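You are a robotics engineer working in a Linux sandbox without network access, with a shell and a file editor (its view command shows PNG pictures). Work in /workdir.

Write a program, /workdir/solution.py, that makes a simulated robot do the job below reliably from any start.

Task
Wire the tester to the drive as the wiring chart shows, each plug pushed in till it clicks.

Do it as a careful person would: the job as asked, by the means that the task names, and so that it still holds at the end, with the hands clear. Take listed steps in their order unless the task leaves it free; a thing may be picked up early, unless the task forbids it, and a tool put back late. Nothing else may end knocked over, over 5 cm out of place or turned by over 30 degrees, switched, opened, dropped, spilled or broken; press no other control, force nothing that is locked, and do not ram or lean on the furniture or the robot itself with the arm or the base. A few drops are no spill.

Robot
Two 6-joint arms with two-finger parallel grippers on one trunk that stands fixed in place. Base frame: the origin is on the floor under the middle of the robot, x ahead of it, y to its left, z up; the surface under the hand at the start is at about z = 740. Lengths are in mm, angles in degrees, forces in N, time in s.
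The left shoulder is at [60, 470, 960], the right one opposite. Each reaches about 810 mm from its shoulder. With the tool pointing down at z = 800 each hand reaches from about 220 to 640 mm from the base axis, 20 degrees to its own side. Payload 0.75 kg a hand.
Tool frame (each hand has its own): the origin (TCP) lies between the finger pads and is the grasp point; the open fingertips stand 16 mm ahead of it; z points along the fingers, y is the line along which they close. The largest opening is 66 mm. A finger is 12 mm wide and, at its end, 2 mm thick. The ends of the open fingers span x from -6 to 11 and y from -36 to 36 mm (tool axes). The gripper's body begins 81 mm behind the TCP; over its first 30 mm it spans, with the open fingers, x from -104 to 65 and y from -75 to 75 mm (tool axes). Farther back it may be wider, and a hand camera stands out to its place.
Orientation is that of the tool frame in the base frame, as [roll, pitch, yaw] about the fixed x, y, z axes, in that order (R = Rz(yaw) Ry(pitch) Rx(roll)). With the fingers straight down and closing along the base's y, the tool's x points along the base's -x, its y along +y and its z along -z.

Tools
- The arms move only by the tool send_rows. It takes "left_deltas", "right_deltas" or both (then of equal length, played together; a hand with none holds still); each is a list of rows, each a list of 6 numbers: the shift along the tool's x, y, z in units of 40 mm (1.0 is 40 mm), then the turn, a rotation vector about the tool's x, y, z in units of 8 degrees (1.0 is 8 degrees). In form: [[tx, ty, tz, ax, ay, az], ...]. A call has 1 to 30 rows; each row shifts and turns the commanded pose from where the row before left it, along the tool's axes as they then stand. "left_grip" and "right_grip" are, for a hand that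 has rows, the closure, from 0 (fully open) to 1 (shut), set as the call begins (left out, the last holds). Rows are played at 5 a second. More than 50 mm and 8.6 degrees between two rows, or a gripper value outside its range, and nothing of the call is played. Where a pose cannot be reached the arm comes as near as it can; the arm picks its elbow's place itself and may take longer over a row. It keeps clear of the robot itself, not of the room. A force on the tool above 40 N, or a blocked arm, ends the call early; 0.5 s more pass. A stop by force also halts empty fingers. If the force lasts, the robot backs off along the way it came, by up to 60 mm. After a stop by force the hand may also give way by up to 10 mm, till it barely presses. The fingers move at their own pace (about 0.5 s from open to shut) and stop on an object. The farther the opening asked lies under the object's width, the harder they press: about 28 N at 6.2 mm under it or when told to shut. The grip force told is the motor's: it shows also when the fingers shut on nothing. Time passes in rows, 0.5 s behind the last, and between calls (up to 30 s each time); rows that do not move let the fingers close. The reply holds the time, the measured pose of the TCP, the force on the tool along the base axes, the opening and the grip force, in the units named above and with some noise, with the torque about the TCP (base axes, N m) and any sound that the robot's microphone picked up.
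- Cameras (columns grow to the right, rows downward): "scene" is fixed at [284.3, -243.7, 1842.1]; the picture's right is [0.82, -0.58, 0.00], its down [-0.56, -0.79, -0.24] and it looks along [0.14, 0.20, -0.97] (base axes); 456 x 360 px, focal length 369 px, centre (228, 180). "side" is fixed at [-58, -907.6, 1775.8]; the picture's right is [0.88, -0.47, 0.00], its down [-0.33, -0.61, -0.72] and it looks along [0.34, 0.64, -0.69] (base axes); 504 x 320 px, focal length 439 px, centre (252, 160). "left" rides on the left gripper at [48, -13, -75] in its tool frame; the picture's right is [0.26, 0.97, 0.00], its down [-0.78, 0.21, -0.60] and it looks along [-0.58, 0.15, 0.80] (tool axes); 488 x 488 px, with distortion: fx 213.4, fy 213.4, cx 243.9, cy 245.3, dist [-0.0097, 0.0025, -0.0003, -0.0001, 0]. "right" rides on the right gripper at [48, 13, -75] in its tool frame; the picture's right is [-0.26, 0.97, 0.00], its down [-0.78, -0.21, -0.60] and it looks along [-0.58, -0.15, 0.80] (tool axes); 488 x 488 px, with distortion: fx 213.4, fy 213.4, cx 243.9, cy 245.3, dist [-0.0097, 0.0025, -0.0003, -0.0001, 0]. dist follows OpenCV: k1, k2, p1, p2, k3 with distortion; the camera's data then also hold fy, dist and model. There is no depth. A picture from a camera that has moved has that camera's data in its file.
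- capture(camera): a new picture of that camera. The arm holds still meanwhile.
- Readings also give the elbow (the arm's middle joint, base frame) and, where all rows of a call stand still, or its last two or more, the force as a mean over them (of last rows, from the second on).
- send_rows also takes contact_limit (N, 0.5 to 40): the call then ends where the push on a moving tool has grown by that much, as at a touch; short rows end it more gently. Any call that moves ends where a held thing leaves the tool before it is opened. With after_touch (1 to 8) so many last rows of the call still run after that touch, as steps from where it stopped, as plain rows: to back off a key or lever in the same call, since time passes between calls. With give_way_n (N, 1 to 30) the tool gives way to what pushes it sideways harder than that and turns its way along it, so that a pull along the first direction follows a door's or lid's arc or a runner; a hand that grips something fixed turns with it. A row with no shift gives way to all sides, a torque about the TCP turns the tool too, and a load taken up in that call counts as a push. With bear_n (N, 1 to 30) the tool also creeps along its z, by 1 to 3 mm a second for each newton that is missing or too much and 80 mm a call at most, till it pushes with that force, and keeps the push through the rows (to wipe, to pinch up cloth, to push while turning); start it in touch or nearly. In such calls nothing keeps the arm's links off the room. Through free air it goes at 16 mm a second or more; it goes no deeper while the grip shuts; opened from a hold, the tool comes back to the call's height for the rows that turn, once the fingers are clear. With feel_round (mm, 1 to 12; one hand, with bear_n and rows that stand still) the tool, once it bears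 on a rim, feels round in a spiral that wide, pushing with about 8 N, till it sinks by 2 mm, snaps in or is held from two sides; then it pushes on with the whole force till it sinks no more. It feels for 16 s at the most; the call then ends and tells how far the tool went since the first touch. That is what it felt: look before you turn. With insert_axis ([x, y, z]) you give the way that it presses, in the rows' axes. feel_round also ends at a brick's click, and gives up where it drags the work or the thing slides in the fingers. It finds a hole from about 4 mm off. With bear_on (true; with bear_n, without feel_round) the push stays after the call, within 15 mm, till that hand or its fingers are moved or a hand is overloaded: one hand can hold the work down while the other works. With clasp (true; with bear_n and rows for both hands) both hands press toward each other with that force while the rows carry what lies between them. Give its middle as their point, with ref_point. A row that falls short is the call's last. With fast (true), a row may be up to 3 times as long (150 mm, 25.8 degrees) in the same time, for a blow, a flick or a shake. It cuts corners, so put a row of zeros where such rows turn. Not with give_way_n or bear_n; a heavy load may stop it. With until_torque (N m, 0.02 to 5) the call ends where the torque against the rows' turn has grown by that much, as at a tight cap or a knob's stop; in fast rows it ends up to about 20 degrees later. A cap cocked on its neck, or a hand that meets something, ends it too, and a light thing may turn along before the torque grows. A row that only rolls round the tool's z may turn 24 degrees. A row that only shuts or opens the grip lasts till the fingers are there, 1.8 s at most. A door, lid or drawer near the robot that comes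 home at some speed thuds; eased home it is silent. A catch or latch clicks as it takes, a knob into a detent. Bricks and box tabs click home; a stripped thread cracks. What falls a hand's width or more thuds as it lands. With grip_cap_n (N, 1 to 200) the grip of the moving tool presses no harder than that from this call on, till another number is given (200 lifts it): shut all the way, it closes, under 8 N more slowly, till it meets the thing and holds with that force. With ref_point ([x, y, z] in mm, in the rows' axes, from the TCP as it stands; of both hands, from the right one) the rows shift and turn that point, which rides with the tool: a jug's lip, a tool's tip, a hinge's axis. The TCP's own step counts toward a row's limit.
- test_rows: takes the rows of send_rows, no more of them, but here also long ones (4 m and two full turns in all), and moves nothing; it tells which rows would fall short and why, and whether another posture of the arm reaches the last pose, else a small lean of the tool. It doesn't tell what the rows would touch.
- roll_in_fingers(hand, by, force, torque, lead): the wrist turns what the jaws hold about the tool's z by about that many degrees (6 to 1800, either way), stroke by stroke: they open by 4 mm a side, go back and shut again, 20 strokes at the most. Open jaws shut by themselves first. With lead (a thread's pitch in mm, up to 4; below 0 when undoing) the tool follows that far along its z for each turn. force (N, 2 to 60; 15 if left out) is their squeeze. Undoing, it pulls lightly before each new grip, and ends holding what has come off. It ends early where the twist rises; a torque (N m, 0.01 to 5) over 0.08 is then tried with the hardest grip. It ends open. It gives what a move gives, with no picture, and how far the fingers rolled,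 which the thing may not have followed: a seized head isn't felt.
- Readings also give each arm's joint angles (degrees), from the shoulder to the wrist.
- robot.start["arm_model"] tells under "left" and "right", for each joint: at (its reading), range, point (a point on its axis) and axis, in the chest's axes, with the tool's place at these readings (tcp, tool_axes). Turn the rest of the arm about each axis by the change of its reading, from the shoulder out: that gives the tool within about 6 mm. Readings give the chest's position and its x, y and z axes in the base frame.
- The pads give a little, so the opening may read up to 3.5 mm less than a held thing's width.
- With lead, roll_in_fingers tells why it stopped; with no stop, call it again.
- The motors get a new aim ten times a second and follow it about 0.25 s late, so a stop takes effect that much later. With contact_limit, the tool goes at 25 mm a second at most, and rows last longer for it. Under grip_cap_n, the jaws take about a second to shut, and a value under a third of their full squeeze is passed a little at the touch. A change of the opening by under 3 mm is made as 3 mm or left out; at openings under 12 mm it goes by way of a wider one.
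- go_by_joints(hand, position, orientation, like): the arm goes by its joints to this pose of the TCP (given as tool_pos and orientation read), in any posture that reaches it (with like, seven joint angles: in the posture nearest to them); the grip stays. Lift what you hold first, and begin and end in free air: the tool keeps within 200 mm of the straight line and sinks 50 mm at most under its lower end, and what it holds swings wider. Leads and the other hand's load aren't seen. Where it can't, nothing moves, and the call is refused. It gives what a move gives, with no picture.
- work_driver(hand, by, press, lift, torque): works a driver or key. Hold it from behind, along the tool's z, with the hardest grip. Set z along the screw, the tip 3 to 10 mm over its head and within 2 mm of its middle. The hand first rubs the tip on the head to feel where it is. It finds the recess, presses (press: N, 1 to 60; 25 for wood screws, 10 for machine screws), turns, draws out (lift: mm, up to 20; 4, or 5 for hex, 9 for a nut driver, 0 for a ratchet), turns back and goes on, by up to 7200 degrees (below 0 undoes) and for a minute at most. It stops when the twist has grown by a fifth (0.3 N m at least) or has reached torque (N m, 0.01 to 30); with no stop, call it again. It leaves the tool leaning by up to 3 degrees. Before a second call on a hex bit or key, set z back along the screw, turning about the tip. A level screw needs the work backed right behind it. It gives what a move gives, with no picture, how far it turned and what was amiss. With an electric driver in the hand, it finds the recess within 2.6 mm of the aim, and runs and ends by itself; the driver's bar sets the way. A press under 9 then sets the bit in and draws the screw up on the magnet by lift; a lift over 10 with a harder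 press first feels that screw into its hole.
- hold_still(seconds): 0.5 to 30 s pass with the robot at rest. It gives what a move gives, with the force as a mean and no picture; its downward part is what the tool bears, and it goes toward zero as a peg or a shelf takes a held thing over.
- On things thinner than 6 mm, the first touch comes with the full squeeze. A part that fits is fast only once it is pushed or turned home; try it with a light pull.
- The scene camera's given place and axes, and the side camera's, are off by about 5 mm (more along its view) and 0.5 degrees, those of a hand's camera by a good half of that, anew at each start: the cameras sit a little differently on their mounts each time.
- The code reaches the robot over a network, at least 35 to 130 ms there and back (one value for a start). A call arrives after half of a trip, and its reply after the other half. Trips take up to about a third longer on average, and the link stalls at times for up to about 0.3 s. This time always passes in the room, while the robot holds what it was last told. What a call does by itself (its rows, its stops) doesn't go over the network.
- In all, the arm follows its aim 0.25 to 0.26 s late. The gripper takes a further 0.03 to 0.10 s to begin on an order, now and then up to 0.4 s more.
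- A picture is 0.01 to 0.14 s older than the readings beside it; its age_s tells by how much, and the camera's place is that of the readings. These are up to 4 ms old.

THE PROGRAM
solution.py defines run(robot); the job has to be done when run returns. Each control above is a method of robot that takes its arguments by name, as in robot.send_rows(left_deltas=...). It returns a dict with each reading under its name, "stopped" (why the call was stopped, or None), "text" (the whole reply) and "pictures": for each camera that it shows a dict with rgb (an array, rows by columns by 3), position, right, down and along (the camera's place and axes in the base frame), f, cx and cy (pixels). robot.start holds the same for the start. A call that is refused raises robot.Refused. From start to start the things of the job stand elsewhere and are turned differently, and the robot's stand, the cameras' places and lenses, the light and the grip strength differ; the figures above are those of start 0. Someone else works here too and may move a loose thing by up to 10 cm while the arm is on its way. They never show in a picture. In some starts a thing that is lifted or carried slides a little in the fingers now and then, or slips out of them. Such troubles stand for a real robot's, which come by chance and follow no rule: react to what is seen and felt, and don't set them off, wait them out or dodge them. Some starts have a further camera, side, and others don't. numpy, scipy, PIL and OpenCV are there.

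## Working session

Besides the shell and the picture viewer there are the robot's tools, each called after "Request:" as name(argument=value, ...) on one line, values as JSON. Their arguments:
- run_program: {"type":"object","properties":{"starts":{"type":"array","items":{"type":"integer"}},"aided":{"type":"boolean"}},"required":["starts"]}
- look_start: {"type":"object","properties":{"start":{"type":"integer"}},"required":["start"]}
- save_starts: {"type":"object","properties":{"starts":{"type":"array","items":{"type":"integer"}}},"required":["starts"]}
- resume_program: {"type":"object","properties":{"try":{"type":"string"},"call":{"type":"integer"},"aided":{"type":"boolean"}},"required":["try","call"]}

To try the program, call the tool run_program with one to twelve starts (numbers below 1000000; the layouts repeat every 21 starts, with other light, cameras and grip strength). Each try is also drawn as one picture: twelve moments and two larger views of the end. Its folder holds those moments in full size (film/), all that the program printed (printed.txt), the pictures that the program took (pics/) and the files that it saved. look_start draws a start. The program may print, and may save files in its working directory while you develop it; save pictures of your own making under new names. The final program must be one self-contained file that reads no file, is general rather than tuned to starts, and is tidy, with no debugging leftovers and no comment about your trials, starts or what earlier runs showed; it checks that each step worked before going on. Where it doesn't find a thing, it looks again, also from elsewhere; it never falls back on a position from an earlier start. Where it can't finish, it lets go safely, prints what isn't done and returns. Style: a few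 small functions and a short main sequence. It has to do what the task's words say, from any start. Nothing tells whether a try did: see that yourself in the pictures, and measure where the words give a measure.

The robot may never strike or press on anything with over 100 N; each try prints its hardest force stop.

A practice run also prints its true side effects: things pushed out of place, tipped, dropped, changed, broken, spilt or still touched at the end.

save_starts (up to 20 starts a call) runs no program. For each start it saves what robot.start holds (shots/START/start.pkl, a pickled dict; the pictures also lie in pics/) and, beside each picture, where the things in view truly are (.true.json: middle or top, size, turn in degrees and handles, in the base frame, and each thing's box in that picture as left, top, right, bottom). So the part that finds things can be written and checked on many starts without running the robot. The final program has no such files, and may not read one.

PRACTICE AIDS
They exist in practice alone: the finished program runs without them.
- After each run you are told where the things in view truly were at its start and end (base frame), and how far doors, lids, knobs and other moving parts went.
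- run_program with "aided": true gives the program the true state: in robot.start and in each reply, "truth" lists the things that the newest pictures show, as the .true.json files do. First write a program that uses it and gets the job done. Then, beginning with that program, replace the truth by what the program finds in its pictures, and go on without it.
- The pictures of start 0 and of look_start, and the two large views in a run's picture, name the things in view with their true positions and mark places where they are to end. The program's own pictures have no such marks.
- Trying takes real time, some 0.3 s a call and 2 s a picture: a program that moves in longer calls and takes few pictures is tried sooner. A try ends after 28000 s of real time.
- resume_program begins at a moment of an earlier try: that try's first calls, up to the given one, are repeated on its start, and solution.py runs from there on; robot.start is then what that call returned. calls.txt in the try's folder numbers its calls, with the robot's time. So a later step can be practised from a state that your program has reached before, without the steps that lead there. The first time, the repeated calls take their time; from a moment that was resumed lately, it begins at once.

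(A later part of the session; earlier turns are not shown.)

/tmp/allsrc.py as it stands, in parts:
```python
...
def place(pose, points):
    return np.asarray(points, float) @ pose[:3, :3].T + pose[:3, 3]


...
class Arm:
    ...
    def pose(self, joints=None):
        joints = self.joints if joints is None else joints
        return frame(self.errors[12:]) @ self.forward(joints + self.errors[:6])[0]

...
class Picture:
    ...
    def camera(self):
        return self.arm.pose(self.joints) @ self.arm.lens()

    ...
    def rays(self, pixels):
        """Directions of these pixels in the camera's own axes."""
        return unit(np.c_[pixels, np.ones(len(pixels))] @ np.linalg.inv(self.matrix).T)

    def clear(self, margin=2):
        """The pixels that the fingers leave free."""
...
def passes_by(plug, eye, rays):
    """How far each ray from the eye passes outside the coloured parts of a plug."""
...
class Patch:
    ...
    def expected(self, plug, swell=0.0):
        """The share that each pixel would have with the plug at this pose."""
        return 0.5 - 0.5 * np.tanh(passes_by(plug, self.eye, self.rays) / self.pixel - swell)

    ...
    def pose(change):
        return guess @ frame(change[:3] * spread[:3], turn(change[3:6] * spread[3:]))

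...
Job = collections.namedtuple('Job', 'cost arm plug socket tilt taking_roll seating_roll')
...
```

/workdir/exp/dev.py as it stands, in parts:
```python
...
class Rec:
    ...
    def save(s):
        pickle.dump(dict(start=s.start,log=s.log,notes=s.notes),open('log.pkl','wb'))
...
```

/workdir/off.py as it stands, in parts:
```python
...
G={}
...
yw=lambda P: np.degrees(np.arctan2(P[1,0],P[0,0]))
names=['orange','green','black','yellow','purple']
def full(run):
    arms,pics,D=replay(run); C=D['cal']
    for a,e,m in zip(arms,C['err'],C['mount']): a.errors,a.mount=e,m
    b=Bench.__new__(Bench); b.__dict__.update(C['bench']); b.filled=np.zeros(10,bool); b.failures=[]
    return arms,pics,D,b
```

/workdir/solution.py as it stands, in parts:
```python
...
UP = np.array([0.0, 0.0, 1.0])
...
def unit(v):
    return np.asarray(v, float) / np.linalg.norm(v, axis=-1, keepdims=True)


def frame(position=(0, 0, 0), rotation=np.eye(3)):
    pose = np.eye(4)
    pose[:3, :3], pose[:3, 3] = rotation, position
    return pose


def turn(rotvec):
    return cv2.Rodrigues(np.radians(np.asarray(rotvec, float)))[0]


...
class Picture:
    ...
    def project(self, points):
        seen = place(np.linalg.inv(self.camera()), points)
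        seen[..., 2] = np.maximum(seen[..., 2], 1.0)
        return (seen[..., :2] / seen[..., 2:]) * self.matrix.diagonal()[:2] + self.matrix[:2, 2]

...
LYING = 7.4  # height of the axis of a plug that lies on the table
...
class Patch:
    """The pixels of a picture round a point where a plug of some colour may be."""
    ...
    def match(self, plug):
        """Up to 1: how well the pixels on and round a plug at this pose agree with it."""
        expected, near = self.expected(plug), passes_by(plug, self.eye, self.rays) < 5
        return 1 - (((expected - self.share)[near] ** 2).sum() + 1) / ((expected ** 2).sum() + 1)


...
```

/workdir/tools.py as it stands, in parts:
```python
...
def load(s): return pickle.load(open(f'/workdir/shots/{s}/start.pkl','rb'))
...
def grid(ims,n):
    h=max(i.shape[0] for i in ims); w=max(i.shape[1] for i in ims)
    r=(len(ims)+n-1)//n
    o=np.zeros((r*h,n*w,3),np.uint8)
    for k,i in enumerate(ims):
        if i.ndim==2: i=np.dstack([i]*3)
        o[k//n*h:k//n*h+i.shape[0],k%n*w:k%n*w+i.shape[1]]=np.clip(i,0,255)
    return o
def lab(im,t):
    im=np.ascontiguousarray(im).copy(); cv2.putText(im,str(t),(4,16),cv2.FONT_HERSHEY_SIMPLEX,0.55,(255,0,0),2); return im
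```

```bash
cd /workdir && cat src/b_calib.py src/c_sockets.py src/d_chart.py; cat tools.py
```

```text
# ---------------------------------------------------------------- calibration

ERROR_SPREAD = np.array([2, 1, 1, 4, 2, 4] + [2.0] * 3 + [0.35] * 3 + [0.8] * 3)


def matched_rays(first, second):
    """Rays, in each camera's axes, to features that both pictures show."""
    for picture in (first, second):
        if picture.features is None:
            finder = cv2.SIFT_create(1200, contrastThreshold=0.015, enable_precise_upscale=True)
            spots, looks = finder.detectAndCompute(cv2.normalize(picture.grey, None, 0, 255, cv2.NORM_MINMAX),
                                                   picture.clear(7))
            picture.features = np.array([spot.pt for spot in spots]), looks
    if min(len(first.features[0]), len(second.features[0])) < 15:
        return None
    pairs = cv2.BFMatcher().knnMatch(first.features[1], second.features[1], k=2)
    pairs = np.array([(a.queryIdx, a.trainIdx) for a, b in pairs if a.distance < 0.68 * b.distance])
    if len(pairs) < 15:
        return None
    here, there = first.rays(first.features[0][pairs[:, 0]]), second.rays(second.features[0][pairs[:, 1]])
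    agree = cv2.findEssentialMat(here[:, :2] / here[:, 2:], there[:, :2] / there[:, 2:], np.eye(3),
                                 cv2.RANSAC, 0.999, 0.004)[1]
    if agree is None or agree.sum() < 12:
        return None
    return here[agree.ravel() > 0], there[agree.ravel() > 0]


def calibrate(arms, pictures):
    """Set the arms' errors so that the rays to the same feature meet. Returns the points where they do."""
    found = [(i, k, matched_rays(pictures[i], pictures[k]))
             for i, k in itertools.combinations(range(len(pictures)), 2)]
    found = [(i, k, *rays) for i, k, rays in found if rays is not None]
    one, other = (np.concatenate([np.full(len(pair[2]), pair[n]) for pair in found]) for n in (0, 1))
    here, there = (np.concatenate([pair[n] for pair in found]) for n in (2, 3))
    weight = np.concatenate([np.full(len(pair[2]), (1 + len(pair[2]) / 15) ** -0.5) for pair in found])

    def sights(errors):
        for arm, own in zip(arms, errors.reshape(2, -1)):
            arm.errors = own * ERROR_SPREAD
        cameras = np.array([picture.camera() for picture in pictures])
        return (cameras[one, :3, 3], cameras[other, :3, 3] - cameras[one, :3, 3],
                np.einsum('nij,nj->ni', cameras[one, :3, :3], here),
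                np.einsum('nij,nj->ni', cameras[other, :3, :3], there))

    def misses(errors):
        _, base, a, b = sights(errors)
        across_a, across_b = np.cross(base, a), np.cross(base, b)
        size = np.sqrt((across_a ** 2 + across_b ** 2).sum(1) + 25)
        return pictures[0].matrix[0, 0] * (across_a * b).sum(1) / size

    errors = np.concatenate([arm.errors / ERROR_SPREAD for arm in arms])
    for tolerance in (30, 10, 4, 2, 1, 0.6, 0.4, 0.4, 0.4):
        miss = misses(errors)
        trust = weight / np.hypot(miss, tolerance) * 1.5
        slopes = np.transpose([(misses(errors + step) - miss) * trust / 1e-3 for step in 1e-3 * np.eye(30)])
        errors = errors - np.linalg.solve(slopes.T @ slopes + np.eye(30), slopes.T @ (miss * trust) + errors)
    eye, base, a, b = sights(errors)
    normal = np.cross(a, b)
    points = eye + a * ((np.cross(base, b) * normal).sum(1) / (normal ** 2).sum(1))[:, None]
    return points[(np.abs(misses(errors)) < 0.7) & (np.linalg.norm(normal, axis=1) > 0.15)]


# ---------------------------------------------------------------- sockets

TABLE_Z = 740.0
# Brightness of a socket from its middle outward: hole, lip, lead-in, ring, panel.
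SOCKET_RADII = [0, 4.3, 4.9, 5.5, 6.2, 8.1, 8.8, 10.7, 11.4, 20]
SOCKET_SHADES = [0, 0, 0.7, 0.7, 0.3, 0.3, 1, 1, 0.3, 0.3]


def sheet(centre, right, down, width, height, step):
    """A grid of 3D points on a plane, as the pixels of a flat view of it."""
    across, along = (step * (np.arange(2 * n + 1) - n) for n in (round(width / step / 2), round(height / step / 2)))
    return centre + across[None, :, None] * right + along[:, None, None] * down


def socket_pattern(half, step):
    """A socket seen from the front, on a square of 2 * half + 1 pixels."""
    radii = np.hypot(*np.ogrid[-4 * half:4 * half + 1, -4 * half:4 * half + 1]) * step / 4
    shades = np.interp(radii, SOCKET_RADII, SOCKET_SHADES).astype(np.float32)
    return ndimage.gaussian_filter(shades, 2 / step)[::4, ::4]


def socket_likeness(picture, points, pattern):
    """How much the picture looks like a socket at each point of a sheet; NaN where it is hidden."""
    flat, seen = picture.sample(picture.grey, points)
    likeness = np.pad(cv2.matchTemplate(flat, pattern, cv2.TM_CCOEFF_NORMED), len(pattern) // 2)
    return np.where(ndimage.minimum_filter(seen, len(pattern) - 2, mode='constant'), likeness, np.nan)


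def sweep_for_sockets(pictures):
    """Rough places of the sockets: where upright planes, swept across the bench, show one in all pictures."""
    found, pattern = [], socket_pattern(9, 1.5)
    for x in np.arange(440, 660, 4.0):
        points = sheet([x, -50, TABLE_Z + 50], [0, -1, 0], -UP, 1100, 90, 1.5)
        each = np.array([socket_likeness(p, points, pattern) for p in pictures if p.camera()[0, 3] < x - 60])
        score = np.nansum(each, 0) / (np.isfinite(each).sum(0) + 2)
        peaks = (score == ndimage.maximum_filter(score, 9)) & (score > 0.2)
        found += zip(score[peaks], points[peaks])
    places = []
    for _, point in sorted(found, key=lambda pair: -pair[0]):
        if all(np.hypot(*(point - other)[:2] * [0.3, 1]) > 25 for other in places):
            places.append(point)
    return places


def socket_rows(places):
    """The two best rows of evenly spaced sockets among the places, the left one first."""
    places, rows = np.array(places), []
    for first, last in itertools.combinations(places, 2):
        row = np.linspace(first, last, 5)
        gaps = np.linalg.norm((row[:, None] - places) * [0.4, 1, 1], axis=2).min(1)
        if 120 < abs(first[1] - last[1]) < 220 and abs(first[2] - last[2]) < 6 and (gaps < 5).sum() >= 4:
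            rows.append((np.minimum(gaps, 10).sum(), row[np.argsort(-row[:, 1])]))
    best = []
    for _, row in sorted(rows, key=lambda pair: pair[0]):
        if all(abs(row[2, 1] - other[2, 1]) > 180 for other in best):
            best.append(row)
    return sorted(best[:2], key=lambda row: -row[2, 1])


def inward_of(row):
    return unit(np.cross(row[0] - row[-1], UP))


def sight_socket(picture, centre, inward, visible=0.9):
    """Where on its panel, near centre, one picture shows at least that share of a socket, or None."""
    step, right = 0.25, np.cross(inward, UP)
    for reach in (7.0, 1.5):
        flat, seen = picture.sample(picture.grey, sheet(centre, right, -UP, 26, 26, step))
        if seen.mean() < visible:
            return None
        pattern = socket_pattern(len(flat) // 2 + round(reach / step), step)
        likeness = np.nan_to_num(cv2.matchTemplate(pattern, flat, cv2.TM_CCOEFF_NORMED, mask=np.uint8(seen)))
        peak = ndimage.center_of_mass(np.maximum(likeness - likeness.max() + 0.02, 0))
        down, across = (len(likeness) // 2 - np.array(peak)) * step
        centre = centre + across * right - down * UP
    return centre if likeness.max() > 0.6 else None


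def locate_socket(pictures, centre, inward):
    """The point where the lines of sight to a socket meet, or None if too few pictures show it."""
    for _ in range(2):
        eyes = [(p.camera()[:3, 3], p) for p in pictures]
        sights = [(eye, sight_socket(p, centre, inward)) for eye, p in eyes if unit(centre - eye) @ inward > 0.45]
        sights = [(eye, spot) for eye, spot in sights if spot is not None]
        if len(sights) < 3:
            return None
        across = np.array([(np.eye(3) - np.outer(unit(spot - eye), unit(spot - eye)))
                           / np.linalg.norm(spot - eye) ** 2 for eye, spot in sights])
        centre = np.linalg.solve(across.sum(0), np.einsum('nij,nj->i', across, [spot for _, spot in sights]))
    return centre


def refine_row(pictures, row):
    """The evenly spaced row through those of its sockets that can be located, or None."""
    found = [(k, locate_socket(pictures, socket, inward_of(row))) for k, socket in enumerate(row)]
    found = [(k, socket) for k, socket in found if socket is not None]
    if len(found) < 3:
        return None
    pitch, first = np.polyfit(*zip(*found), 1)
    return first + np.arange(len(row))[:, None] * pitch


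# ---------------------------------------------------------------- wiring chart

def chart_plane(points, behind):
    """Middle and normal of the leaning plane behind the sockets that holds the most feature points."""
    offset = points - behind
    points = points[(offset[:, 0] > 120) & (offset[:, 0] < 500) & (abs(offset[:, 1]) < 450) & (offset[:, 2] > -20)]
    best = np.zeros(len(points), bool)
    for trio in points[np.random.default_rng(0).integers(len(points), size=(1500, 3))]:
        normal = np.cross(trio[1] - trio[0], trio[2] - trio[0])
        size = np.linalg.norm(normal)
        if abs(normal[0]) > 0.7 * size > 0:
            best = max(best, abs((points - trio[0]) @ normal) < 3 * size, key=np.sum)
    middle = points[best].mean(0)
    normal = np.linalg.svd(points[best] - middle, full_matrices=False)[2][2]
    return middle, normal * np.sign(normal[0])


def flat_view(pictures, points, shade):
    """The pictures blended on a sheet, near ones counting most; each is scaled so that this percentile is 1."""
    total, weights = 0, 1e-30
    for picture in pictures:
        flat, seen = picture.sample(picture.rgb, points)
        if seen.mean() > 0.2:
            weight = seen[..., None] * np.linalg.norm(points - picture.camera()[:3, 3], axis=2, keepdims=True) ** -8
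            total, weights = total + weight * flat / np.percentile(flat[seen], shade, axis=0), weights + weight
    return np.where(weights > 1e-29, total / weights, 1.0).astype(np.float32)


def word(ink):
    """The lettering in a strip, stretched to a fixed size, as a unit vector."""
    parts, _ = ndimage.label(ink > 0.45 * np.percentile(ink, 97))
    cut = np.r_[parts[0], parts[-1], parts[:, 0], parts[:, -1], 0]
    down, across = np.nonzero(~np.isin(parts, cut))
    if len(down) < 20:
        return np.zeros(64 * 16)
    crop = cv2.resize(ink[down.min():down.max() + 1, across.min():across.max() + 1], (64, 16), interpolation=cv2.INTER_AREA)
    crop = cv2.GaussianBlur(crop, (0, 0), 1.0)
    return unit((crop - crop.mean()).ravel())


def chart_rows(pictures, middle, normal):
    """Each row of the chart from the top down: the lead's colour and the words at its two ends."""
    right = unit(np.cross(normal, UP))
    flat = flat_view(pictures, sheet(middle, right, np.cross(normal, right), 560, 460, 1.0), 75)
    paper = cv2.morphologyEx(flat, cv2.MORPH_CLOSE, np.ones((35, 35)))
    ink = 1 - (flat / cv2.blur(paper, (15, 15))).min(2)
    bars, _ = ndimage.label(cv2.morphologyEx(ink, cv2.MORPH_OPEN, np.ones((3, 61))) > 0.3)
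    rows = []
    for number, (high, wide) in enumerate(ndimage.find_objects(bars), 1):
        y, left, right = (high.start + high.stop) // 2, wide.start, wide.stop
        if 130 < right - left < 260 and high.stop - high.start < 25 and 85 < left < right < 500 and 25 < y < 435:
            colour = np.median(flat[y - 1:y + 2, left:right], axis=(0, 1)) / np.median(paper[y, left:right], axis=0)
            rows.append((colour, word(ink[y - 24:y + 24, left - 85:left - 3]), word(ink[y - 24:y + 24, right + 3:right + 125])))
    return rows


def label(pictures, socket, inward):
    """The word above a socket."""
    near = [p for p in pictures if unit(socket - p.camera()[:3, 3]) @ inward > 0.6]
    points = sheet(socket + 23 * UP, np.cross(inward, UP), -UP, 42, 18, 0.25)
    return word(flat_view(near, points, 30).mean(2) - 1)


def read_chart(pictures, chart, rows):
    """The leads' colours and the lead for each socket, or None if a word can't be made out."""
    lines = chart_rows([p for p in pictures if p.camera()[2, 3] > rows[0][0, 2] + 150], *chart)
    if len(lines) != len(rows[0]):
        return None
    colours, *words = (np.array(column) for column in zip(*lines))
    leads = []
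    for row, ends in zip(rows, words):
        likeness = np.array([label(pictures, socket, inward_of(row)) for socket in row]) @ ends.T
        sockets, own = linear_sum_assignment(-likeness)
        if likeness[sockets, own].min() < 0.5:
            return None
        leads += list(own)
    return colours, np.array(leads)
import pickle, numpy as np, cv2, json
from PIL import Image
def load(s): return pickle.load(open(f'/workdir/shots/{s}/start.pkl','rb'))
def up(im,k): return cv2.resize(np.ascontiguousarray(im),None,fx=k,fy=k,interpolation=cv2.INTER_CUBIC)
def save(name,im): Image.fromarray(np.clip(im,0,255).astype(np.uint8)).save('/workdir/v/'+name+'.png')
def grid(ims,n):
    h=max(i.shape[0] for i in ims); w=max(i.shape[1] for i in ims)
    r=(len(ims)+n-1)//n
    o=np.zeros((r*h,n*w,3),np.uint8)
    for k,i in enumerate(ims):
        if i.ndim==2: i=np.dstack([i]*3)
        o[k//n*h:k//n*h+i.shape[0],k%n*w:k%n*w+i.shape[1]]=np.clip(i,0,255)
    return o
def lab(im,t):
    im=np.ascontiguousarray(im).copy(); cv2.putText(im,str(t),(4,16),cv2.FONT_HERSHEY_SIMPLEX,0.55,(255,0,0),2); return im
```

```bash
cd /workdir && cut -c1-200 runs/018_start1/trace.txt | head -120; ls runs/018_start1 runs/018_start1/film
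```

```text
survey calls 78 real 152 [0 1 2 3 4 2 0 4 1 3] [496.5  51.7 783.5] [ 493.8 -455.4  783.9]
JOB call 92 t174 right green s8 cost 4.6 tilt 13 rolls 24 0 at [ 469.6 -417.8  747.2] [-91.5  -0. ]
  hover [ 0.6 -1.   0. ] h7.4 [-92.9  -0. ] 0.96 true-est [ 1.   0.3 -0.2] tilt 90
  hover [ 0.8 -2.5 -2.1] h5.3 [-91.8   6. ] 0.96 true-est [0.6 1.7 2.3] tilt 90
  grip w 13.5 33.3 hold [ 0.7 15.2 13.2] y-1.6 err [ 1.  -0.6  1.4]
  sight hold [ 0.6  1.  -0.2] y-0.3 0.93 mouth [-0.  -0.3 -0.2] true-est [1.1 3.  3.6] tilt 97
  touch (0, 0) [ 0.5  0.2 -0.7]
   push False 4:0.5 6:0.6 8:0.6 10:0.7 12:0.8 [ 0.8 -0.  -0.8] [-19.6  -0.4   3.2]
  sight hold [-0.1  0.3 -0.4] y-0.4 0.92 mouth [0.  0.1 0.1] true-est [0.  2.  2.9] tilt 97
  touch (0, 2) [ 0.3  0.4 -0.8]
   push False 4:0.6 6:0.6 8:0.6 10:0.7 12:0.7 [ 0.7  0.1 -1.8] [-23.3  -0.4   4.3]
  sight hold [-0.1  0.2 -0.5] y-0.4 0.93 mouth [0.  0.2 0.2] true-est [0.  2.6 3.9] tilt 97
  touch (0, -2) [ 1.2  0.7 -1.9]
   push False 4:1.3 6:1.4 8:1.5 10:1.5 12:1.6 [ 1.6  0.6 -2.3] [-19.1  -0.9   3.1]
  sight hold [-0.   0.1 -0.6] y-0.4 0.93 mouth [0. 0. 0.] true-est [-0.2  1.9  3.8] tilt 97
  touch (2, 0) [ 0.8  0.1 -1.3]
   push False 4:0.9 6:0.9 8:1.0 10:1.1 12:1.1 [ 1.1  0.  -1.6] [-20.1  -0.2   3.9]
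  sight hold [-0.1  0.2 -0.8] y-0.4 0.93 mouth [-0.  -0.1 -0.3] true-est [0.4 2.4 4.1] tilt 97
  touch (-2, 0) [ 1.  -0.1 -1.6]
   push False 4:1.1 6:1.2 8:1.3 10:1.3 12:1.4 [ 1.4 -0.1 -2.4] [-23.6  -0.6   4.3]
  sight hold [-0.1  0.3 -0.8] y-0.4 0.93 mouth [0.  0.1 0.1] true-est [-0.2  2.2  3.8] tilt 96
  touch (0, 4) [ 1.  -1.6 -1. ]
   push False 4:1.1 6:1.1 8:1.2 10:1.2 12:1.3 [ 1.3 -1.5 -1.5] [-24.7  -1.1   4.4]
  sight hold [-0.   0.1 -0.6] y-0.4 0.94 mouth [-0.  -0.1 -0. ] true-est [0.2 2.3 4.2] tilt 96
  touch (0, -4) [ 1.7 -0.1 -0. ]
   push True 4:2.2 6:3.4 8:4.8 10:6.9 12:7.8 14:8.1 16:8.6 18:12.3 [12.3 -0.8  0.9] [-24.2   0.3   0.2]
JOB call 220 t367 right yellow s9 cost 1.0 tilt 13 rolls 0 0 at [ 392.4 -551.8  747.2] [-93.2  -0. ]
  hover [ 1.2 -0.8  0. ] h7.4 [-94.3  -0. ] 0.97 true-est [ 0.6  0.  -0.2] tilt 90
  hover [ 1.1 -0.8  0.1] h7.5 [-95.2   7. ] 0.97 true-est [0.8 0.  0.1] tilt 90
  grip w 13.7 32.7 hold [-0.7 11.  12.8] y-0.5 err [0.6 0.6 0.4]
  sight hold [-0.9  1.3 -0.2] y0.0 0.94 mouth [0.  0.1 0.2] true-est [1.2 1.5 2.6] tilt 97
  touch (0, 0) [ 0.4  0.1 -1.2]
   push False 4:0.5 6:0.5 8:0.6 10:0.9 12:0.9 [ 0.9 -0.3 -2.8] [-22.4   0.    4.4]
  sight hold [-0.5  1.  -1.6] y-0.1 0.95 mouth [-0.  -0.2 -0.1] true-est [0.5 2.4 3.5] tilt 98
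  touch (0, 2) [0.7 0.1 0.1]
   push False 4:0.9 6:0.9 8:0.9 10:1.0 12:1.1 [ 1.1 -0.2 -0.6] [-25.7   0.5   4.5]
  sight hold [-0.3  0.7 -2.2] y-0.1 0.96 mouth [0.  0.1 0.1] true-est [-0.2  1.6  4.1] tilt 97
  touch (0, -2) [ 1.3 -0.2  0.7]
   push False 4:1.6 6:1.6 8:1.9 10:2.0 12:2.0 [ 2.  -0.1 -0.3] [-19.6  -1.1   5.6]
  sight hold [-0.3  0.5 -1.6] y-0.2 0.96 mouth [-0. -0. -0.] true-est [-1.   2.5  4.5] tilt 95
  touch (2, 0) [ 1.3 -0.  -1. ]
   push False 4:1.7 6:1.8 8:1.9 10:1.9 12:2.0 [ 2.   0.2 -1.5] [-26.4  -0.    5.1]
  sight hold [-0.1  0.4 -1.9] y-0.3 0.95 mouth [-0.  -0.1  0.4] true-est [-0.5  2.2  5.1] tilt 94
  touch (-2, 0) [1.3 0.  0.2]
   push False 4:1.7 6:1.8 8:1.8 10:1.8 12:1.9 [ 1.9  0.2 -0.5] [-22.5   1.1   5.1]
  sight hold [-0.2  0.4 -1.1] y-0.4 0.95 mouth [ 0.   0.  -0.1] true-est [-0.9  1.7  5. ] tilt 92
  touch (0, 4) [ 1.8 -0.9  0. ]
   push False 4:2.0 6:2.0 8:2.1 10:2.1 12:2.2 [ 2.2 -0.5 -0.2] [-22.7  -0.9   3.1]
  sight hold [-0.1  0.2 -0.6] y-0.4 0.95 mouth [-0.  -0.1  0.1] true-est [-0.9  2.2  5.7] tilt 91
  touch (0, -4) [ 2.5 -0.2 -0.5]
   push True 4:3.8 6:5.0 8:6.8 10:8.1 12:8.7 14:9.2 16:13.3 [13.3 -0.7 -0.4] [-25.3  -0.1   0.2]
JOB call 345 t540 right orange s0 cost 2.4 tilt 28 rolls 0 12 at [464.9 -37.3 747.2] [30.1 -0. ]
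  hover [0.7 1.8 0. ] h7.4 [29.2 -0. ] 0.96 true-est [-0.7  1.8  1.8] tilt 86
  hover [0.6 1.7 0. ] h7.4 [28.8  4.1] 0.94 true-est [-0.6  2.   2.1] tilt 86
  grip w 13.7 33.0 hold [ 1.7 13.6 28.1] y1.3 err [ 1.6 -0.6  1.8]
  sight hold [ 0.9 -0.9  1.3] y1.7 0.90 mouth [0.  0.5 0.1] true-est [-0.3  0.4  1.4] tilt 91
  touch (0, 0) [-0.7  1.8  0.4]
   push False 4:-0.6 6:-0.6 8:-0.6 10:-0.5 12:-0.4 [-0.4  1.7 -0.8] [-24.8 -17.4   4.6]
  sight hold [ 0.6 -1.1 -0.4] y1.6 0.91 mouth [0.  0.6 0.2] true-est [0.4 0.4 0.6] tilt 93
  touch (0, 2) [-2.   3.3 -1.9]
   push False 4:-1.8 [-1.8  4.1 -2. ] [-6.2 -0.1  1.4]
  sight hold [ 0.5 -0.9 -0. ] y1.6 0.90 mouth [ 0.   0.8 -0.1] true-est [ 1.8 -0.2 -0. ] tilt 93
  touch (0, -2) [-2.8  4.1 -0.7]
   push False [-1.8  4.1 -2. ] [-6.2 -0.1  1.4]
  sight hold [ 0.5 -0.8  0.1] y1.7 0.90 mouth [ 0.   0.6 -0. ] true-est [ 1.6  0.2 -0. ] tilt 94
  touch (2, 0) [-3.1  1.3 -5.4]
   push False [-1.8  4.1 -2. ] [-6.2 -0.1  1.4]
  sight hold [-0.4  0.1 -3.3] y2.0 0.91 mouth None true-est [ 1.2 -0.2  0.2] tilt 102
  touch (-2, 0) [-2.1  2.6  0.1]
   push False 4:-1.7 6:0.8 [ 0.8  2.8 -2.9] [-13.6  -8.9   1.7]
  sight hold [-0.3  0.5  0.5] y1.8 0.93 mouth [0.  0.8 0.1] true-est [ 0.6  0.3 -0.2] tilt 98
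  touch (0, 4) [-2.   2.5 -2.2]
   push False 4:-2.0 6:-2.0 8:-2.1 [-2.1  3.2 -2.7] [-11.3   0.1   3.5]
  sight hold [-0.   0.3  0.4] y1.6 0.93 mouth [0.  0.8 0.1] true-est [ 0.6 -0.2  0.8] tilt 99
  touch (0, -4) [-1.1  0.1 -0.2]
   !! call 434 stopped in row 4 (right hand): the force on the tool passed its limit at 40 N (the readings are from after the stop); the commanded pose is now the measured one
   push False 4:1.5 6:1.9 8:2.0 10:2.4 12:3.1 14:3.1 16:3.1 [ 3.1  0.4 -1.3] [-31.8 -22.1   4.8]
JOB call 455 t692 right orange s6 cost 1.0 tilt 13 rolls 0 0 at [ 343.4 -486.5  747.2] [-89.2  -0. ]
  hover [ 0.5 -1.3  0. ] h7.4 [-90.2  -0. ] 0.97 true-est [1.1 0.4 0.8] tilt 90
  hover [ 0.5 -1.9 -0.4] h7.0 [-90.9   7.2] 0.96 true-est [1.2 0.9 1.7] tilt 90
  grip w 13.7 33.3 hold [ 0.2 10.3 13.1] y2.2 err [-2.2 -0.2 -0.1]
  sight hold [-0.9  1.1 -1. ] y0.4 0.97 mouth [-0.  -0.1 -0. ] true-est [0.2 1.8 2.6] tilt 98
  touch (0, 0) [ 0.5  0.9 -1.7]
   push False 4:0.7 6:0.7 8:0.7 10:0.8 12:1.0 [ 1.   0.8 -2.5] [-21.7  -2.4   3.7]
  sight hold [-0.5  0.9 -1.5] y0.2 0.97 mouth [ 0.   0.  -0.4] true-est [-0.6  1.9  4.1] tilt 98
  touch (0, 2) [ 1.   0.  -0.6]
   push False 4:1.1 6:1.2 8:1.2 10:1.3 12:1.3 [ 1.3 -0.1 -1.2] [-21.3  -2.3   6.5]
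  sight hold [-0.3  0.7 -2. ] y0.0 0.97 mouth [ 0.   0.1 -0.1] true-est [-1.   2.2  3.8] tilt 97
  touch (0, -2) [ 1.5 -0.  -0.1]
   push False 4:1.6 6:1.6 8:1.6 10:1.7 12:1.8 [ 1.8 -0.6 -0.4] [-21.3  -2.4   3.7]
  sight hold [-0.3  0.5 -1.1] y-0.0 0.98 mouth [-0.  -0.1 -0.3] true-est [-1.6  2.5  4.9] tilt 95
  touch (2, 0) [1.6 0.1 0.5]
   push False 4:1.6 6:1.7 8:1.8 10:1.9 12:1.8 [ 1.8 -0.4  0.2] [-20.1  -1.5   3.4]
  sight hold [-0.2  0.5 -1.1] y-0.1 0.98 mouth [0.  0.  0.2] true-est [-1.6  1.8  5.2] tilt 94
  touch (-2, 0) [ 1.9 -0.7  0.4]
   push False 4:2.0 6:2.0 8:2.0 10:2.1 12:2.1 [ 2.1 -0.7  0.1] [-20.2  -1.9   3.5]
  sight hold [-0.2  0.3 -0.8] y-0.1 0.98 mouth [-0.  -0.2 -0.1] true-est [-1.2  1.9  5.3] tilt 93
  touch (0, 4) [ 1.2  0.1 -0.1]
   push False 4:2.0 6:2.1 8:2.1 10:2.1 12:2.2 [ 2.2 -0.  -0.3] [-20.9  -2.5   4.2]
  sight hold [ 0.1  0.3 -1.5] y-0.1 0.98 mouth [-0.  -0.  -0.1] true-est [-1.4  2.2  5.2] tilt 94
  touch (0, -4) [ 2.3  0.  -0.2]
   push True 4:4.6 6:6.5 8:8.0 10:8.5 12:8.8 14:9.0 16:13.1 [13.1 -0.7 -0.6] [-22.8  -2.2   0.2]
JOB call 582 t867 right purple s7 cost 1.1 tilt 13 rolls 0 0 at [ 311.4 -411.2  747.2] [-90.5  -0. ]
  hover [ 0.3 -0.5  0. ] h7.4 [-90.9  -0. ] 0.98 true-est [0.3 0.2 0.8] tilt 90
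  hover [ 0.1 -1.7 -2.3] h5.1 [-91.2   1.8] 0.98 true-est [0.5 1.4 3.2] tilt 90
  grip w 13.7 33.1 hold [-0.7 12.6 13. ] y2.5 err [-2.5  1.1  2. ]
  sight hold [-0.5  0.1 -1.4] y-0.4 0.95 mouth [0.  0.1 0.1] true-est [-0.7  2.5  4. ] tilt 92
  touch (0, 0) [ 1.3 -1.7 -0.6]
   push False 4:1.5 6:1.5 8:1.6 10:1.7 12:1.7 [ 1.7 -1.3 -1.1] [-22.8  -1.9   4.4]
  sight hold [-0.1  0.3 -0.7] y-0.3 0.96 mouth [-0.  -0.  -0.1] true-est [-0.9  2.6  4.3] tilt 92
  touch (0, 2) [-0.8 -0.2 -1.5]
   push False 4:1.7 6:1.8 8:1.9 10:1.9 12:2.0 [ 2.  -0.7 -0.8] [-22.7  -0.9   4.1]
  sight hold [-0.   0.1 -1.4] y-0.3 0.96 mouth [-0.  -0.1  0.2] true-est [-1.4  1.9  4.4] tilt 91
  touch (0, -2) [ 2.2  0.  -0.3]
   push True 4:3.3 6:4.9 8:6.7 10:7.6 12:8.3 14:8.8 16:12.9 [12.9 -0.7  0.7] [-22.   -1.1  -0.7]
JOB call 653 t971 right yellow s3 cost 1.6 tilt 20 rolls -12 0 at [413.2  39.  747.2] [92.6 -0. ]
  hover [-0.3  5.6  0. ] h7.4 [94.7 -0. ] 0.95 true-est [-1.6  4.9  0.8] tilt 90
  hover [-0.6  5.4  0.7] h8.1 [94.9 -1. ] 0.95 true-est [-1.4  5.1  0.1] tilt 90
  grip w 13.5 33.1 hold [-0.4 13.1 19.7] y1.6 err [ 1.6 -0.  -0.1]
  sight hold [-0.2  1.4  4.1] y0.8 0.95 mouth [ 0.   0.5 -0. ] true-est [0.8 1.3 0.9] tilt 89
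runs/018_start1:
calls.txt
film
film.png
log.pkl
pics
printed.txt
solution.py
trace.txt

runs/018_start1/film:
00_0s.png
01_52s.png
02_118s.png
03_226s.png
04_346s.png
05_528s.png
06_804s.png
07_1045s.png
08_1288s.png
09_1504s.png
10_1849s.png
11_2169s.png
```

```bash
cd /workdir && cat > /tmp/a.py <<'E'
from off import *
out=[]
DATA=[]
for run in ('018_start0','018_start1'):
    arms,pics,D,b=full(run)
    bycall={p.call+1:p for p in pics}
    job=None; k=0
    for n in D['notes']:
        if n[1]=='job': job=Job(*n[2]); k=0
        if n[1]=='hover':
            p=bycall[n[0]]; lead=b.leads[job.socket]
            T=[t for t in p.truth if t['name']==names[lead]+' plug']
            t=min(T,key=lambda t:np.linalg.norm(np.array(t['centre'])-n[2][:3,3])) if T else None
            DATA.append(dict(run=run,kind='hover',k=k,rgb=p.rgb,cam=p.camera(),K=p.matrix,clear=p.clear(1),lead=lead,colour=b.colours[lead],plug=n[2],truth=t,table=b.table,side=p.arm.side,tool=p.arm.pose(p.joints),job=job.socket,match=n[3])); k+=1
        if n[1]=='sight':
            p=bycall[n[0]]; lead=b.leads[job.socket]; P=p.arm.pose(p.joints)@n[3]
            T=[t for t in p.truth if t['name']==names[lead]+' plug']
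            t=min(T,key=lambda t:np.linalg.norm(np.array(t['centre'])-P[:3,3])) if T else None
            DATA.append(dict(run=run,kind='sight',k=k,rgb=p.rgb,cam=p.camera(),K=p.matrix,clear=p.clear(1),lead=lead,colour=b.colours[lead],plug=P,truth=t,table=b.table,side=p.arm.side,tool=p.arm.pose(p.joints),job=job.socket,match=n[4])); k+=1
pickle.dump(DATA,open('hov.pkl','wb'))
print(len(DATA),sum(d['kind']=='hover' for d in DATA))
print(DATA[0]['truth'])
def crop(d,size=400,half=42):
    c=place(np.linalg.inv(d['cam']),d['plug'][:3,3]); px=(d['K']@c/c[2])[:2]; h=half/c[2]*d['K'][0,0]
    s=size/2/h; M=np.array([[s,0,size/2-s*px[0]],[0,s,size/2-s*px[1]]])
    return cv2.warpAffine(d['rgb'],M,(size,size),flags=cv2.INTER_CUBIC)
H=[d for d in DATA if d['kind']=='hover' and d['k']==1]
save('a',grid([lab(crop(d,330),f"{d['run'][-1]} {names[d['lead']]}") for d in H[:12]],4))
E
rm -f v/a.png; ./py /tmp/a.py
```

```text
214 84
{'name': 'yellow plug', 'centre': [441.0, -334.0, 747.0], 'size': [15.0, 15.0, 57.0], 'yaw': -2.0, 'tilt': 90, 'foot_top_z': [740.0, 755.0]}
```

View /workdir/v/a.png

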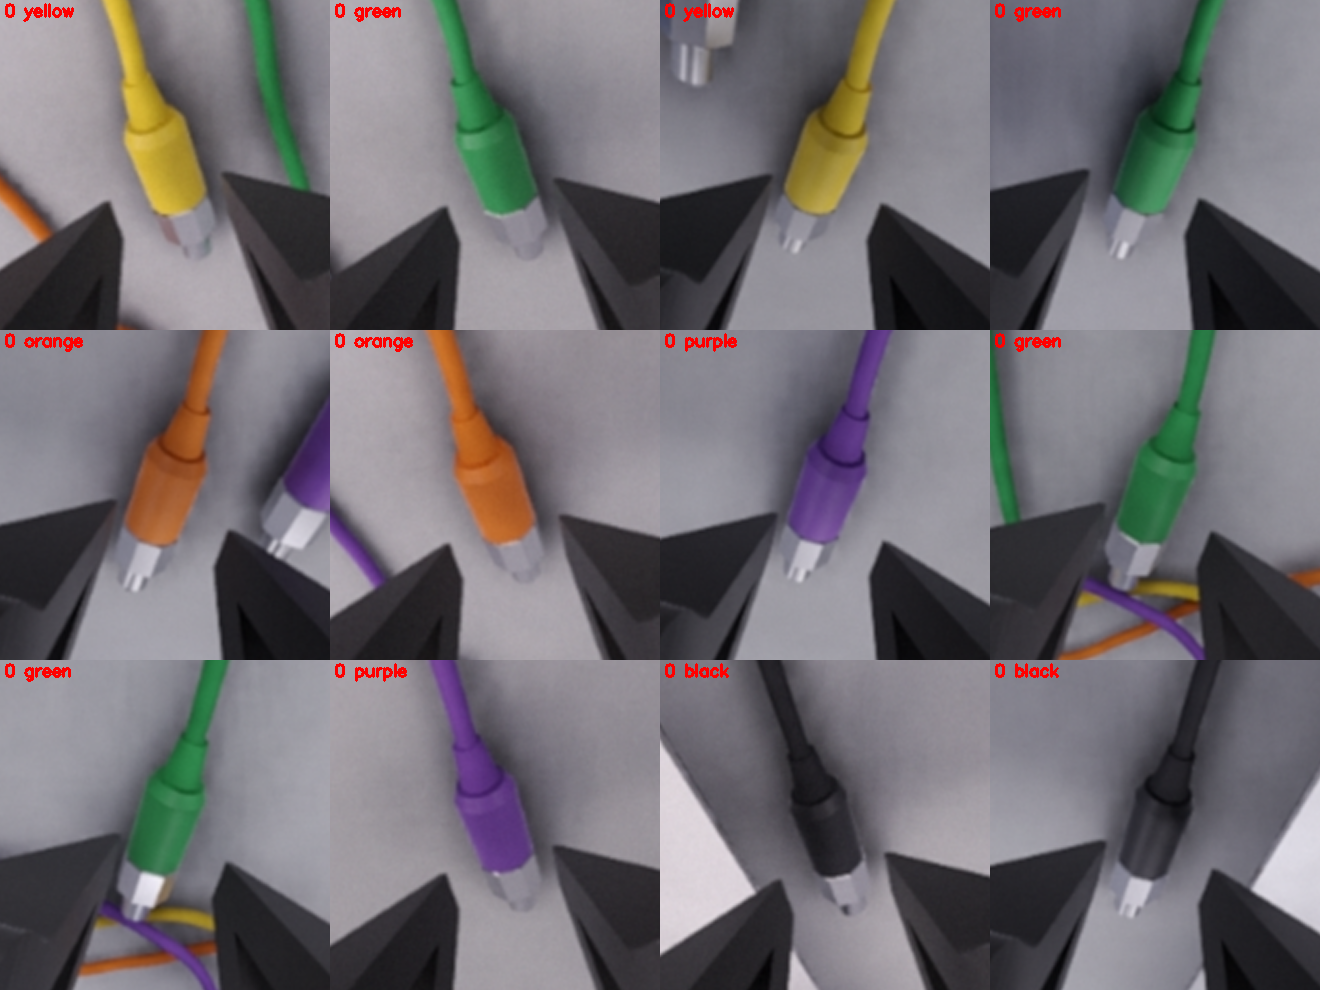

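```bash
cd /workdir && grep -l feel_round exp/* runs/*/solution.py | head; cat > /tmp/a.py <<'E'
from off import *
import off
# collect patches of flat-lying coloured plugs from the surveys and hovers
SETS=[]
for run in ('018_start0','018_start1'):
    arms,pics,D,b=full(run)
    ncal=D['cal']['calls']
    bycall={p.call+1:p for p in pics}
    job=None; seen=set()
    for n in D['notes']:
        if n[1]=='job': job=Job(*n[2]); cur=[]
        if n[1]=='hover':
            p=bycall[n[0]]; lead=b.leads[job.socket]; cur.append(p)
            if len(cur)==2 and job.socket not in seen:
                seen.add(job.socket)
                T=[t for t in p.truth if t['name']==names[lead]+' plug']
                t=min(T,key=lambda t:np.linalg.norm(np.array(t['centre'])-n[2][:3,3]))
                c=n[2][:3,3].copy(); c[2]=b.table+LYING
                extra=[]
                for q in pics:
                    if q.call<n[0] and q not in cur and any(u['name']==t['name'] and u['centre']==t['centre'] for u in q.truth or []):
                        e=q.camera()[:3,3]; d=np.linalg.norm(e-c); px=q.project(c)
                        if d<260 and 40<px.min() and px.max()<448 and q.clear(8)[int(px[1]),int(px[0])]:
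                            extra.append((d,abs(unit(e-c)@n[2][:3,1]),q))
                extra=[e for e in sorted(extra,key=lambda e:e[0]/(e[1]+.1))][:3]
                P=frame(c,turn(yw(n[2])*UP))
                SETS.append(dict(run=run,lead=lead,truth=t,plug=P,table=b.table,patches=[Patch(q,c,b.colours[lead]) for q in cur+[e[2] for e in extra]],info=[(round(e[0]),round(e[1],2)) for e in extra]))
                print(run,names[lead],t['centre'],t['tilt'],SETS[-1]['info'],[round(q.match(P),2) for q in SETS[-1]['patches']])
for s in SETS: s['patches']=[q.__dict__ for q in s['patches']]
pickle.dump(SETS,open('sets.pkl','wb'))
E
./py /tmp/a.py
```

```text
exp/e6.py
runs/009_start1/solution.py
018_start0 yellow [441.0, -334.0, 747.0] 90 [(200, np.float64(0.45)), (188, np.float64(0.38)), (135, np.float64(0.22))] [np.float64(0.96), np.float64(0.94), np.float64(0.9), np.float64(0.92), np.float64(0.9)]
018_start0 green [470.0, -408.0, 747.0] 90 [(167, np.float64(0.4)), (169, np.float64(0.39)), (211, np.float64(0.51))] [np.float64(0.94), np.float64(0.92), np.float64(0.83), np.float64(0.85), np.float64(0.88)]
018_start0 yellow [458.0, 243.0, 748.0] 90 [] [np.float64(0.96), np.float64(0.95)]
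018_start0 green [489.0, 194.0, 748.0] 90 [(93, np.float64(0.18)), (180, np.float64(0.43))] [np.float64(0.94), np.float64(0.93), np.float64(0.93), np.float64(0.93)]
018_start0 orange [397.0, 200.0, 748.0] 90 [] [np.float64(0.95), np.float64(0.95)]
018_start0 orange [398.0, -347.0, 748.0] 90 [] [np.float64(0.95), np.float64(0.94)]
018_start0 purple [363.0, 178.0, 748.0] 90 [(117, np.float64(0.4)), (155, np.float64(0.3))] [np.float64(0.96), np.float64(0.95), np.float64(0.96), np.float64(0.97)]
018_start0 purple [351.0, -422.0, 748.0] 90 [] [np.float64(0.97), np.float64(0.96)]
018_start0 black [233.0, -288.0, 747.0] 90 [] [np.float64(0.9), np.float64(0.86)]
018_start0 black [239.0, 327.0, 748.0] 90 [] [np.float64(0.95), np.float64(0.91)]
018_start1 green [471.0, -422.0, 747.0] 90 [(173, np.float64(0.63)), (175, np.float64(0.62)), (177, np.float64(0.61))] [np.float64(0.94), np.float64(0.94), np.float64(0.86), np.float64(0.83), np.float64(0.87)]
018_start1 yellow [394.0, -556.0, 747.0] 90 [(177, np.float64(0.24))] [np.float64(0.96), np.float64(0.95), np.float64(0.88)]
018_start1 orange [468.0, -32.0, 749.0] 86 [] [np.float64(0.95), np.float64(0.91)]
018_start1 orange [345.0, -491.0, 748.0] 90 [] [np.float64(0.95), np.float64(0.94)]
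018_start1 purple [312.0, -415.0, 748.0] 90 [] [np.float64(0.97), np.float64(0.95)]
018_start1 yellow [411.0, 53.0, 748.0] 90 [(112, np.float64(0.54)), (113, np.float64(0.54)), (112, np.float64(0.51))] [np.float64(0.96), np.float64(0.95), np.float64(0.68), np.float64(0.65), np.float64(0.69)]
018_start1 purple [363.0, 169.0, 748.0] 90 [] [np.float64(0.96), np.float64(0.87)]
018_start1 green [474.0, 142.0, 748.0] 90 [(171, np.float64(0.67)), (173, np.float64(0.67)), (175, np.float64(0.68))] [np.float64(0.96), np.float64(0.95), np.float64(0.91), np.float64(0.91), np.float64(0.9)]
018_start1 black [242.0, -535.0, 747.0] 90 [(215, np.float64(0.58))] [np.float64(0.95), np.float64(0.9), np.float64(0.86)]
```

```bash
cd /workdir && cat exp/e6.py | tail -40; cat runs/009_start1/printed.txt | cut -c1-220 | tail -30; cat > /tmp/a.py <<'E'
from off import *
SETS=pickle.load(open('sets.pkl','rb'))
def P_(d):
    p=Patch.__new__(Patch); p.__dict__.update(d); return p
S=[]
for s in SETS:
    if s['lead']==2 or s['truth']['tilt']!=90: continue
    ps=[P_(d) for d in s['patches']]
    ps=[p for p in ps if p.match(s['plug'])>0.8]
    for p in ps:
        near=passes_by(s['plug'],p.eye,p.rays)<4; p.rays=p.rays[near]; p.share=p.share[near]
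    S.append((s,ps))
def parts(v):
    f,r0,e0,r1,e1,r2,e2,r3,e3,r4=v
    return np.array([(e0,f,r0),(e1,e0,r1),(e2,e1,r2),(e3,e2,r3),(-34,e3,r4)])
v0=np.array([11,7.3,-11.3,6,-14.3,4.2,-20,3.5,-25,2.5])
def res(x):
    G['PARTS']=parts(np.r_[11,x[:9]]); out=[]
    for i,(s,ps) in enumerate(S):
        a=x[10+3*i:13+3*i]; P=s['plug']@frame([a[0],a[1],0],turn([0,0,a[2]]))
        for p in ps:
            keep=place(np.linalg.inv(s['plug']),p.eye+p.rays*((s['plug'][2,3]-p.eye[2])/p.rays[:,2])[:,None])[:,0]>-30
            out.append((p.expected(P,x[9])-p.share)[keep])
    return np.concatenate(out)
x0=np.r_[v0[1:],0,np.zeros(3*len(S))]
r=least_squares(res,x0,diff_step=None,x_scale=1.0,max_nfev=30)
print((res(x0)**2).sum(),(r.fun**2).sum()); print(parts(np.r_[11,r.x[:9]]),r.x[9]); print(r.x[10:].reshape(-1,3).T)
E
./py /tmp/a.py
```

```text
def run(robot):
    robot=Rec(robot)
    (L,R),C=cached(robot,1)
    for a in (L,R): a.move(hand_pose((300,a.sign*400,1000)))
    tilt=20; yaw=91; ax=np.array([np.cos(np.radians(yaw)),np.sin(np.radians(yaw)),0])
    c=np.array([471,193,747.6]); tip=c+28.5*ax
    ahead=11
    G=hand_pose(tip-31*ax,yaw,tilt); G[:3,3]-=ahead*G[:3,2]
    up=lambda T,h: frame(T[:3,3]+h*UP,T[:3,:3])
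    L.move(up(G,120),up(G,45))
    L.move(up(G,22),grip=26)
    for h in (10,2,-1): L.move(up(G,h),rest=2)
    L.play([L.joints],rest=4,grip=0); show('shut',L)
    hold=np.linalg.inv(L.pose())@hand_pose(tip,yaw,0); hold[:3,:3]=G[:3,:3].T@hand_pose(tip,yaw,0)[:3,:3]; hold[1,3]=0
    L.move(up(G,60))
    S=np.array([496.5,12.1,783.5]); at=lambda d: hand_pose(S-[d,0,0])@np.linalg.inv(hold)
    L.move(up(at(50),40),at(40))
    R.move(hand_pose((400,-300,900),60,20),hand_pose((420,-150,815),85,25))
    for d in (25,15,9,4,1): L.move(at(d),rest=2)
    show('in',L,at(0)); L.look(); R.look(); tplug(robot,'green',S)
    axis=(L.pose()[:3,:3].T@[1,0,0]).tolist()
    L.read(robot.send_rows(left_deltas=[[0.0]*6]*5,bear_n=25,feel_round=3,insert_axis=axis)); show('feel',L,at(0)); print(L.reply['text'])
    L.look(); R.look(); tplug(robot,'green',S)
    if 'click' not in L.reply['text']:
        L.read(robot.send_rows(left_deltas=[[0.0]*6]*15,bear_n=30,insert_axis=axis)); show('bear',L,at(0))
        L.look(); R.look(); tplug(robot,'green',S)
    L.trail=np.zeros(6)
    L.play([L.joints],rest=4,grip=24); show('open',L)
    L.move(up(at(20),40)); L.look(); R.look(); tplug(robot,'green',S)
    robot.save()
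time: 35.9
left_tool_pos: [468.7, 12.8, 795.2]
left_orientation: [178.6, 17.3, -179.5]
left_ft_force: [-3.5, 3.7, 1.2]
left_mean force: [-16.9, 15.82, 5.01]
left_ft_torque: [-0.08, 0.01, -0.02]
left_grip_width: 13.7
left_finger_force: 32.7
left_joint angles: [52.9, 59.7, 0.0, 44.6, -15.9, 67.2, 58.7]
left_elbow: [234.1, 239.0, 1060.0]
right_tool_pos: [416.8, -148.6, 811.1]
right_orientation: [-179.0, 23.6, -92.0]
right_ft_force: [3.1, 2.2, -0.2]
right_mean force: [-4.82, -3.68, 1.91]
right_ft_torque: [-0.04, 0.1, 0.01]
right_grip_width: 66.1
right_finger_force: 0.1
right_joint angles: [34.6, 29.6, 0.0, 101.6, 30.6, 37.5, -75.9]
right_elbow: [225.0, -355.9, 1191.1]
left joints allow a turn about the tool's z of: [230.0, -110.0]
the left tool went since the first touch: [5.9, 0.1, -1.4]
chest position: [0.0, -0.1, 960.1]
chest axes: [[1.0, 0.0, 0.0], [0.0, 1.0, 0.0], [0.0, 0.0, 1.0]]
stops so far: 1, the hardest at 40 N
stopped in row 5 (left hand): the force on the tool passed its limit at 40 N (the readings are from after the stop); the commanded pose is now the measured one
   truth [473.0, 12.0, 783.0] 47.0 94
bear t38 [469.8  10.  790.9] err [ 9.  -2.1 -2.4] [ 2.8  4.7 -1. ] F [  8.4 -14.3   1.3] w 14.0 33.1 stops so far: 2, the hardest at 40 N | stopped in row 5 (left hand): the force on the tool passed its limit at 40 N (th
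   truth [473.0, 11.0, 782.0] 32.0 96
open t39 [470.1   9.6 789.8]  F [  8.4 -10.4  -1. ] w 23.9 0.0 stops so far: 2, the hardest at 40 N
   truth [472.0, 12.0, 787.0] 129.0 87
4471.042383084905 1223.0786957694772
[[ -9.73  11.     7.08]
 [-12.05  -9.73   5.76]
 [-17.89 -12.05   3.98]
 [-21.61 -17.89   3.3 ]
 [-34.   -21.61   2.17]] 0.23879404487214476
[[-2.48 -3.28 -1.62 -1.25 -2.12 -2.63 -0.65 -1.95 -2.76 -1.24 -1.24 -2.35  0.02 -1.58 -2.19]
 [ 0.37  0.08 -0.31 -0.47 -0.32  0.36 -0.02  0.19 -0.4  -0.11  0.16  0.37 -0.14  0.24 -0.36]
 [ 2.23  2.51 -2.11 -1.94 -1.89  1.72 -1.4   1.38  0.16  2.08  2.47  1.15 -0.28 -1.22 -0.18]]
```

```bash
cd /workdir && cat >> /tmp/a.py <<'E'
d=[]
for i,(s,ps) in enumerate(S):
    a=r.x[10+3*i:13+3*i]; P=s['plug']@frame([a[0],a[1],0],turn([0,0,a[2]]))
    d.append(place(np.linalg.inv(P),s['truth']['centre'])); s['fit']=P
print(np.array(d).T, np.mean(d,0))
ims=[]
def draw(p,P):
    # orthogonal view along the ray through the plug
    z=unit(P[:3,3]-p.eye); x=unit(P[:3,0]-z*(z@P[:3,0])); y=np.cross(z,x); dist=np.linalg.norm(P[:3,3]-p.eye)
    uv=np.c_[p.rays@x,p.rays@y]/(p.rays@z)[:,None]*dist
    im=np.zeros((170,330,3),np.uint8)+40; e=p.expected(P,r.x[9])
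    for (u,v),a,b in zip(uv,p.share,e):
        cv2.circle(im,(int(210+u*6),int(85+v*6)),2,(int(255*b),int(255*a),int(255*a)),-1)
    return im
for s,ps in S:
    for p in ps[1:3]: ims.append(draw(p,s['fit']))
save('a',grid(ims[:20],4))
E
rm v/a.png; ./py /tmp/a.py | tail -4
```

```text
 [ 2.23  2.51 -2.11 -1.94 -1.89  1.72 -1.4   1.38  0.16  2.08  2.47  1.15 -0.28 -1.22 -0.18]]
[[ 7.69  9.47  3.82  3.05  3.8   7.83  4.    6.83  4.48  4.63  3.83  4.43  8.68  7.18  8.45]
 [-2.99 -3.91 -2.99 -2.61 -1.66 -3.3  -1.75 -4.32  0.98  0.73  0.85  0.06  1.12  2.38  1.2 ]
 [-1.72 -1.72 -0.72 -0.72 -0.72 -0.72 -0.72 -0.72 -0.15 -0.15  0.85  0.85  0.85  0.85  0.85]] [ 5.88 -1.08 -0.25]
```

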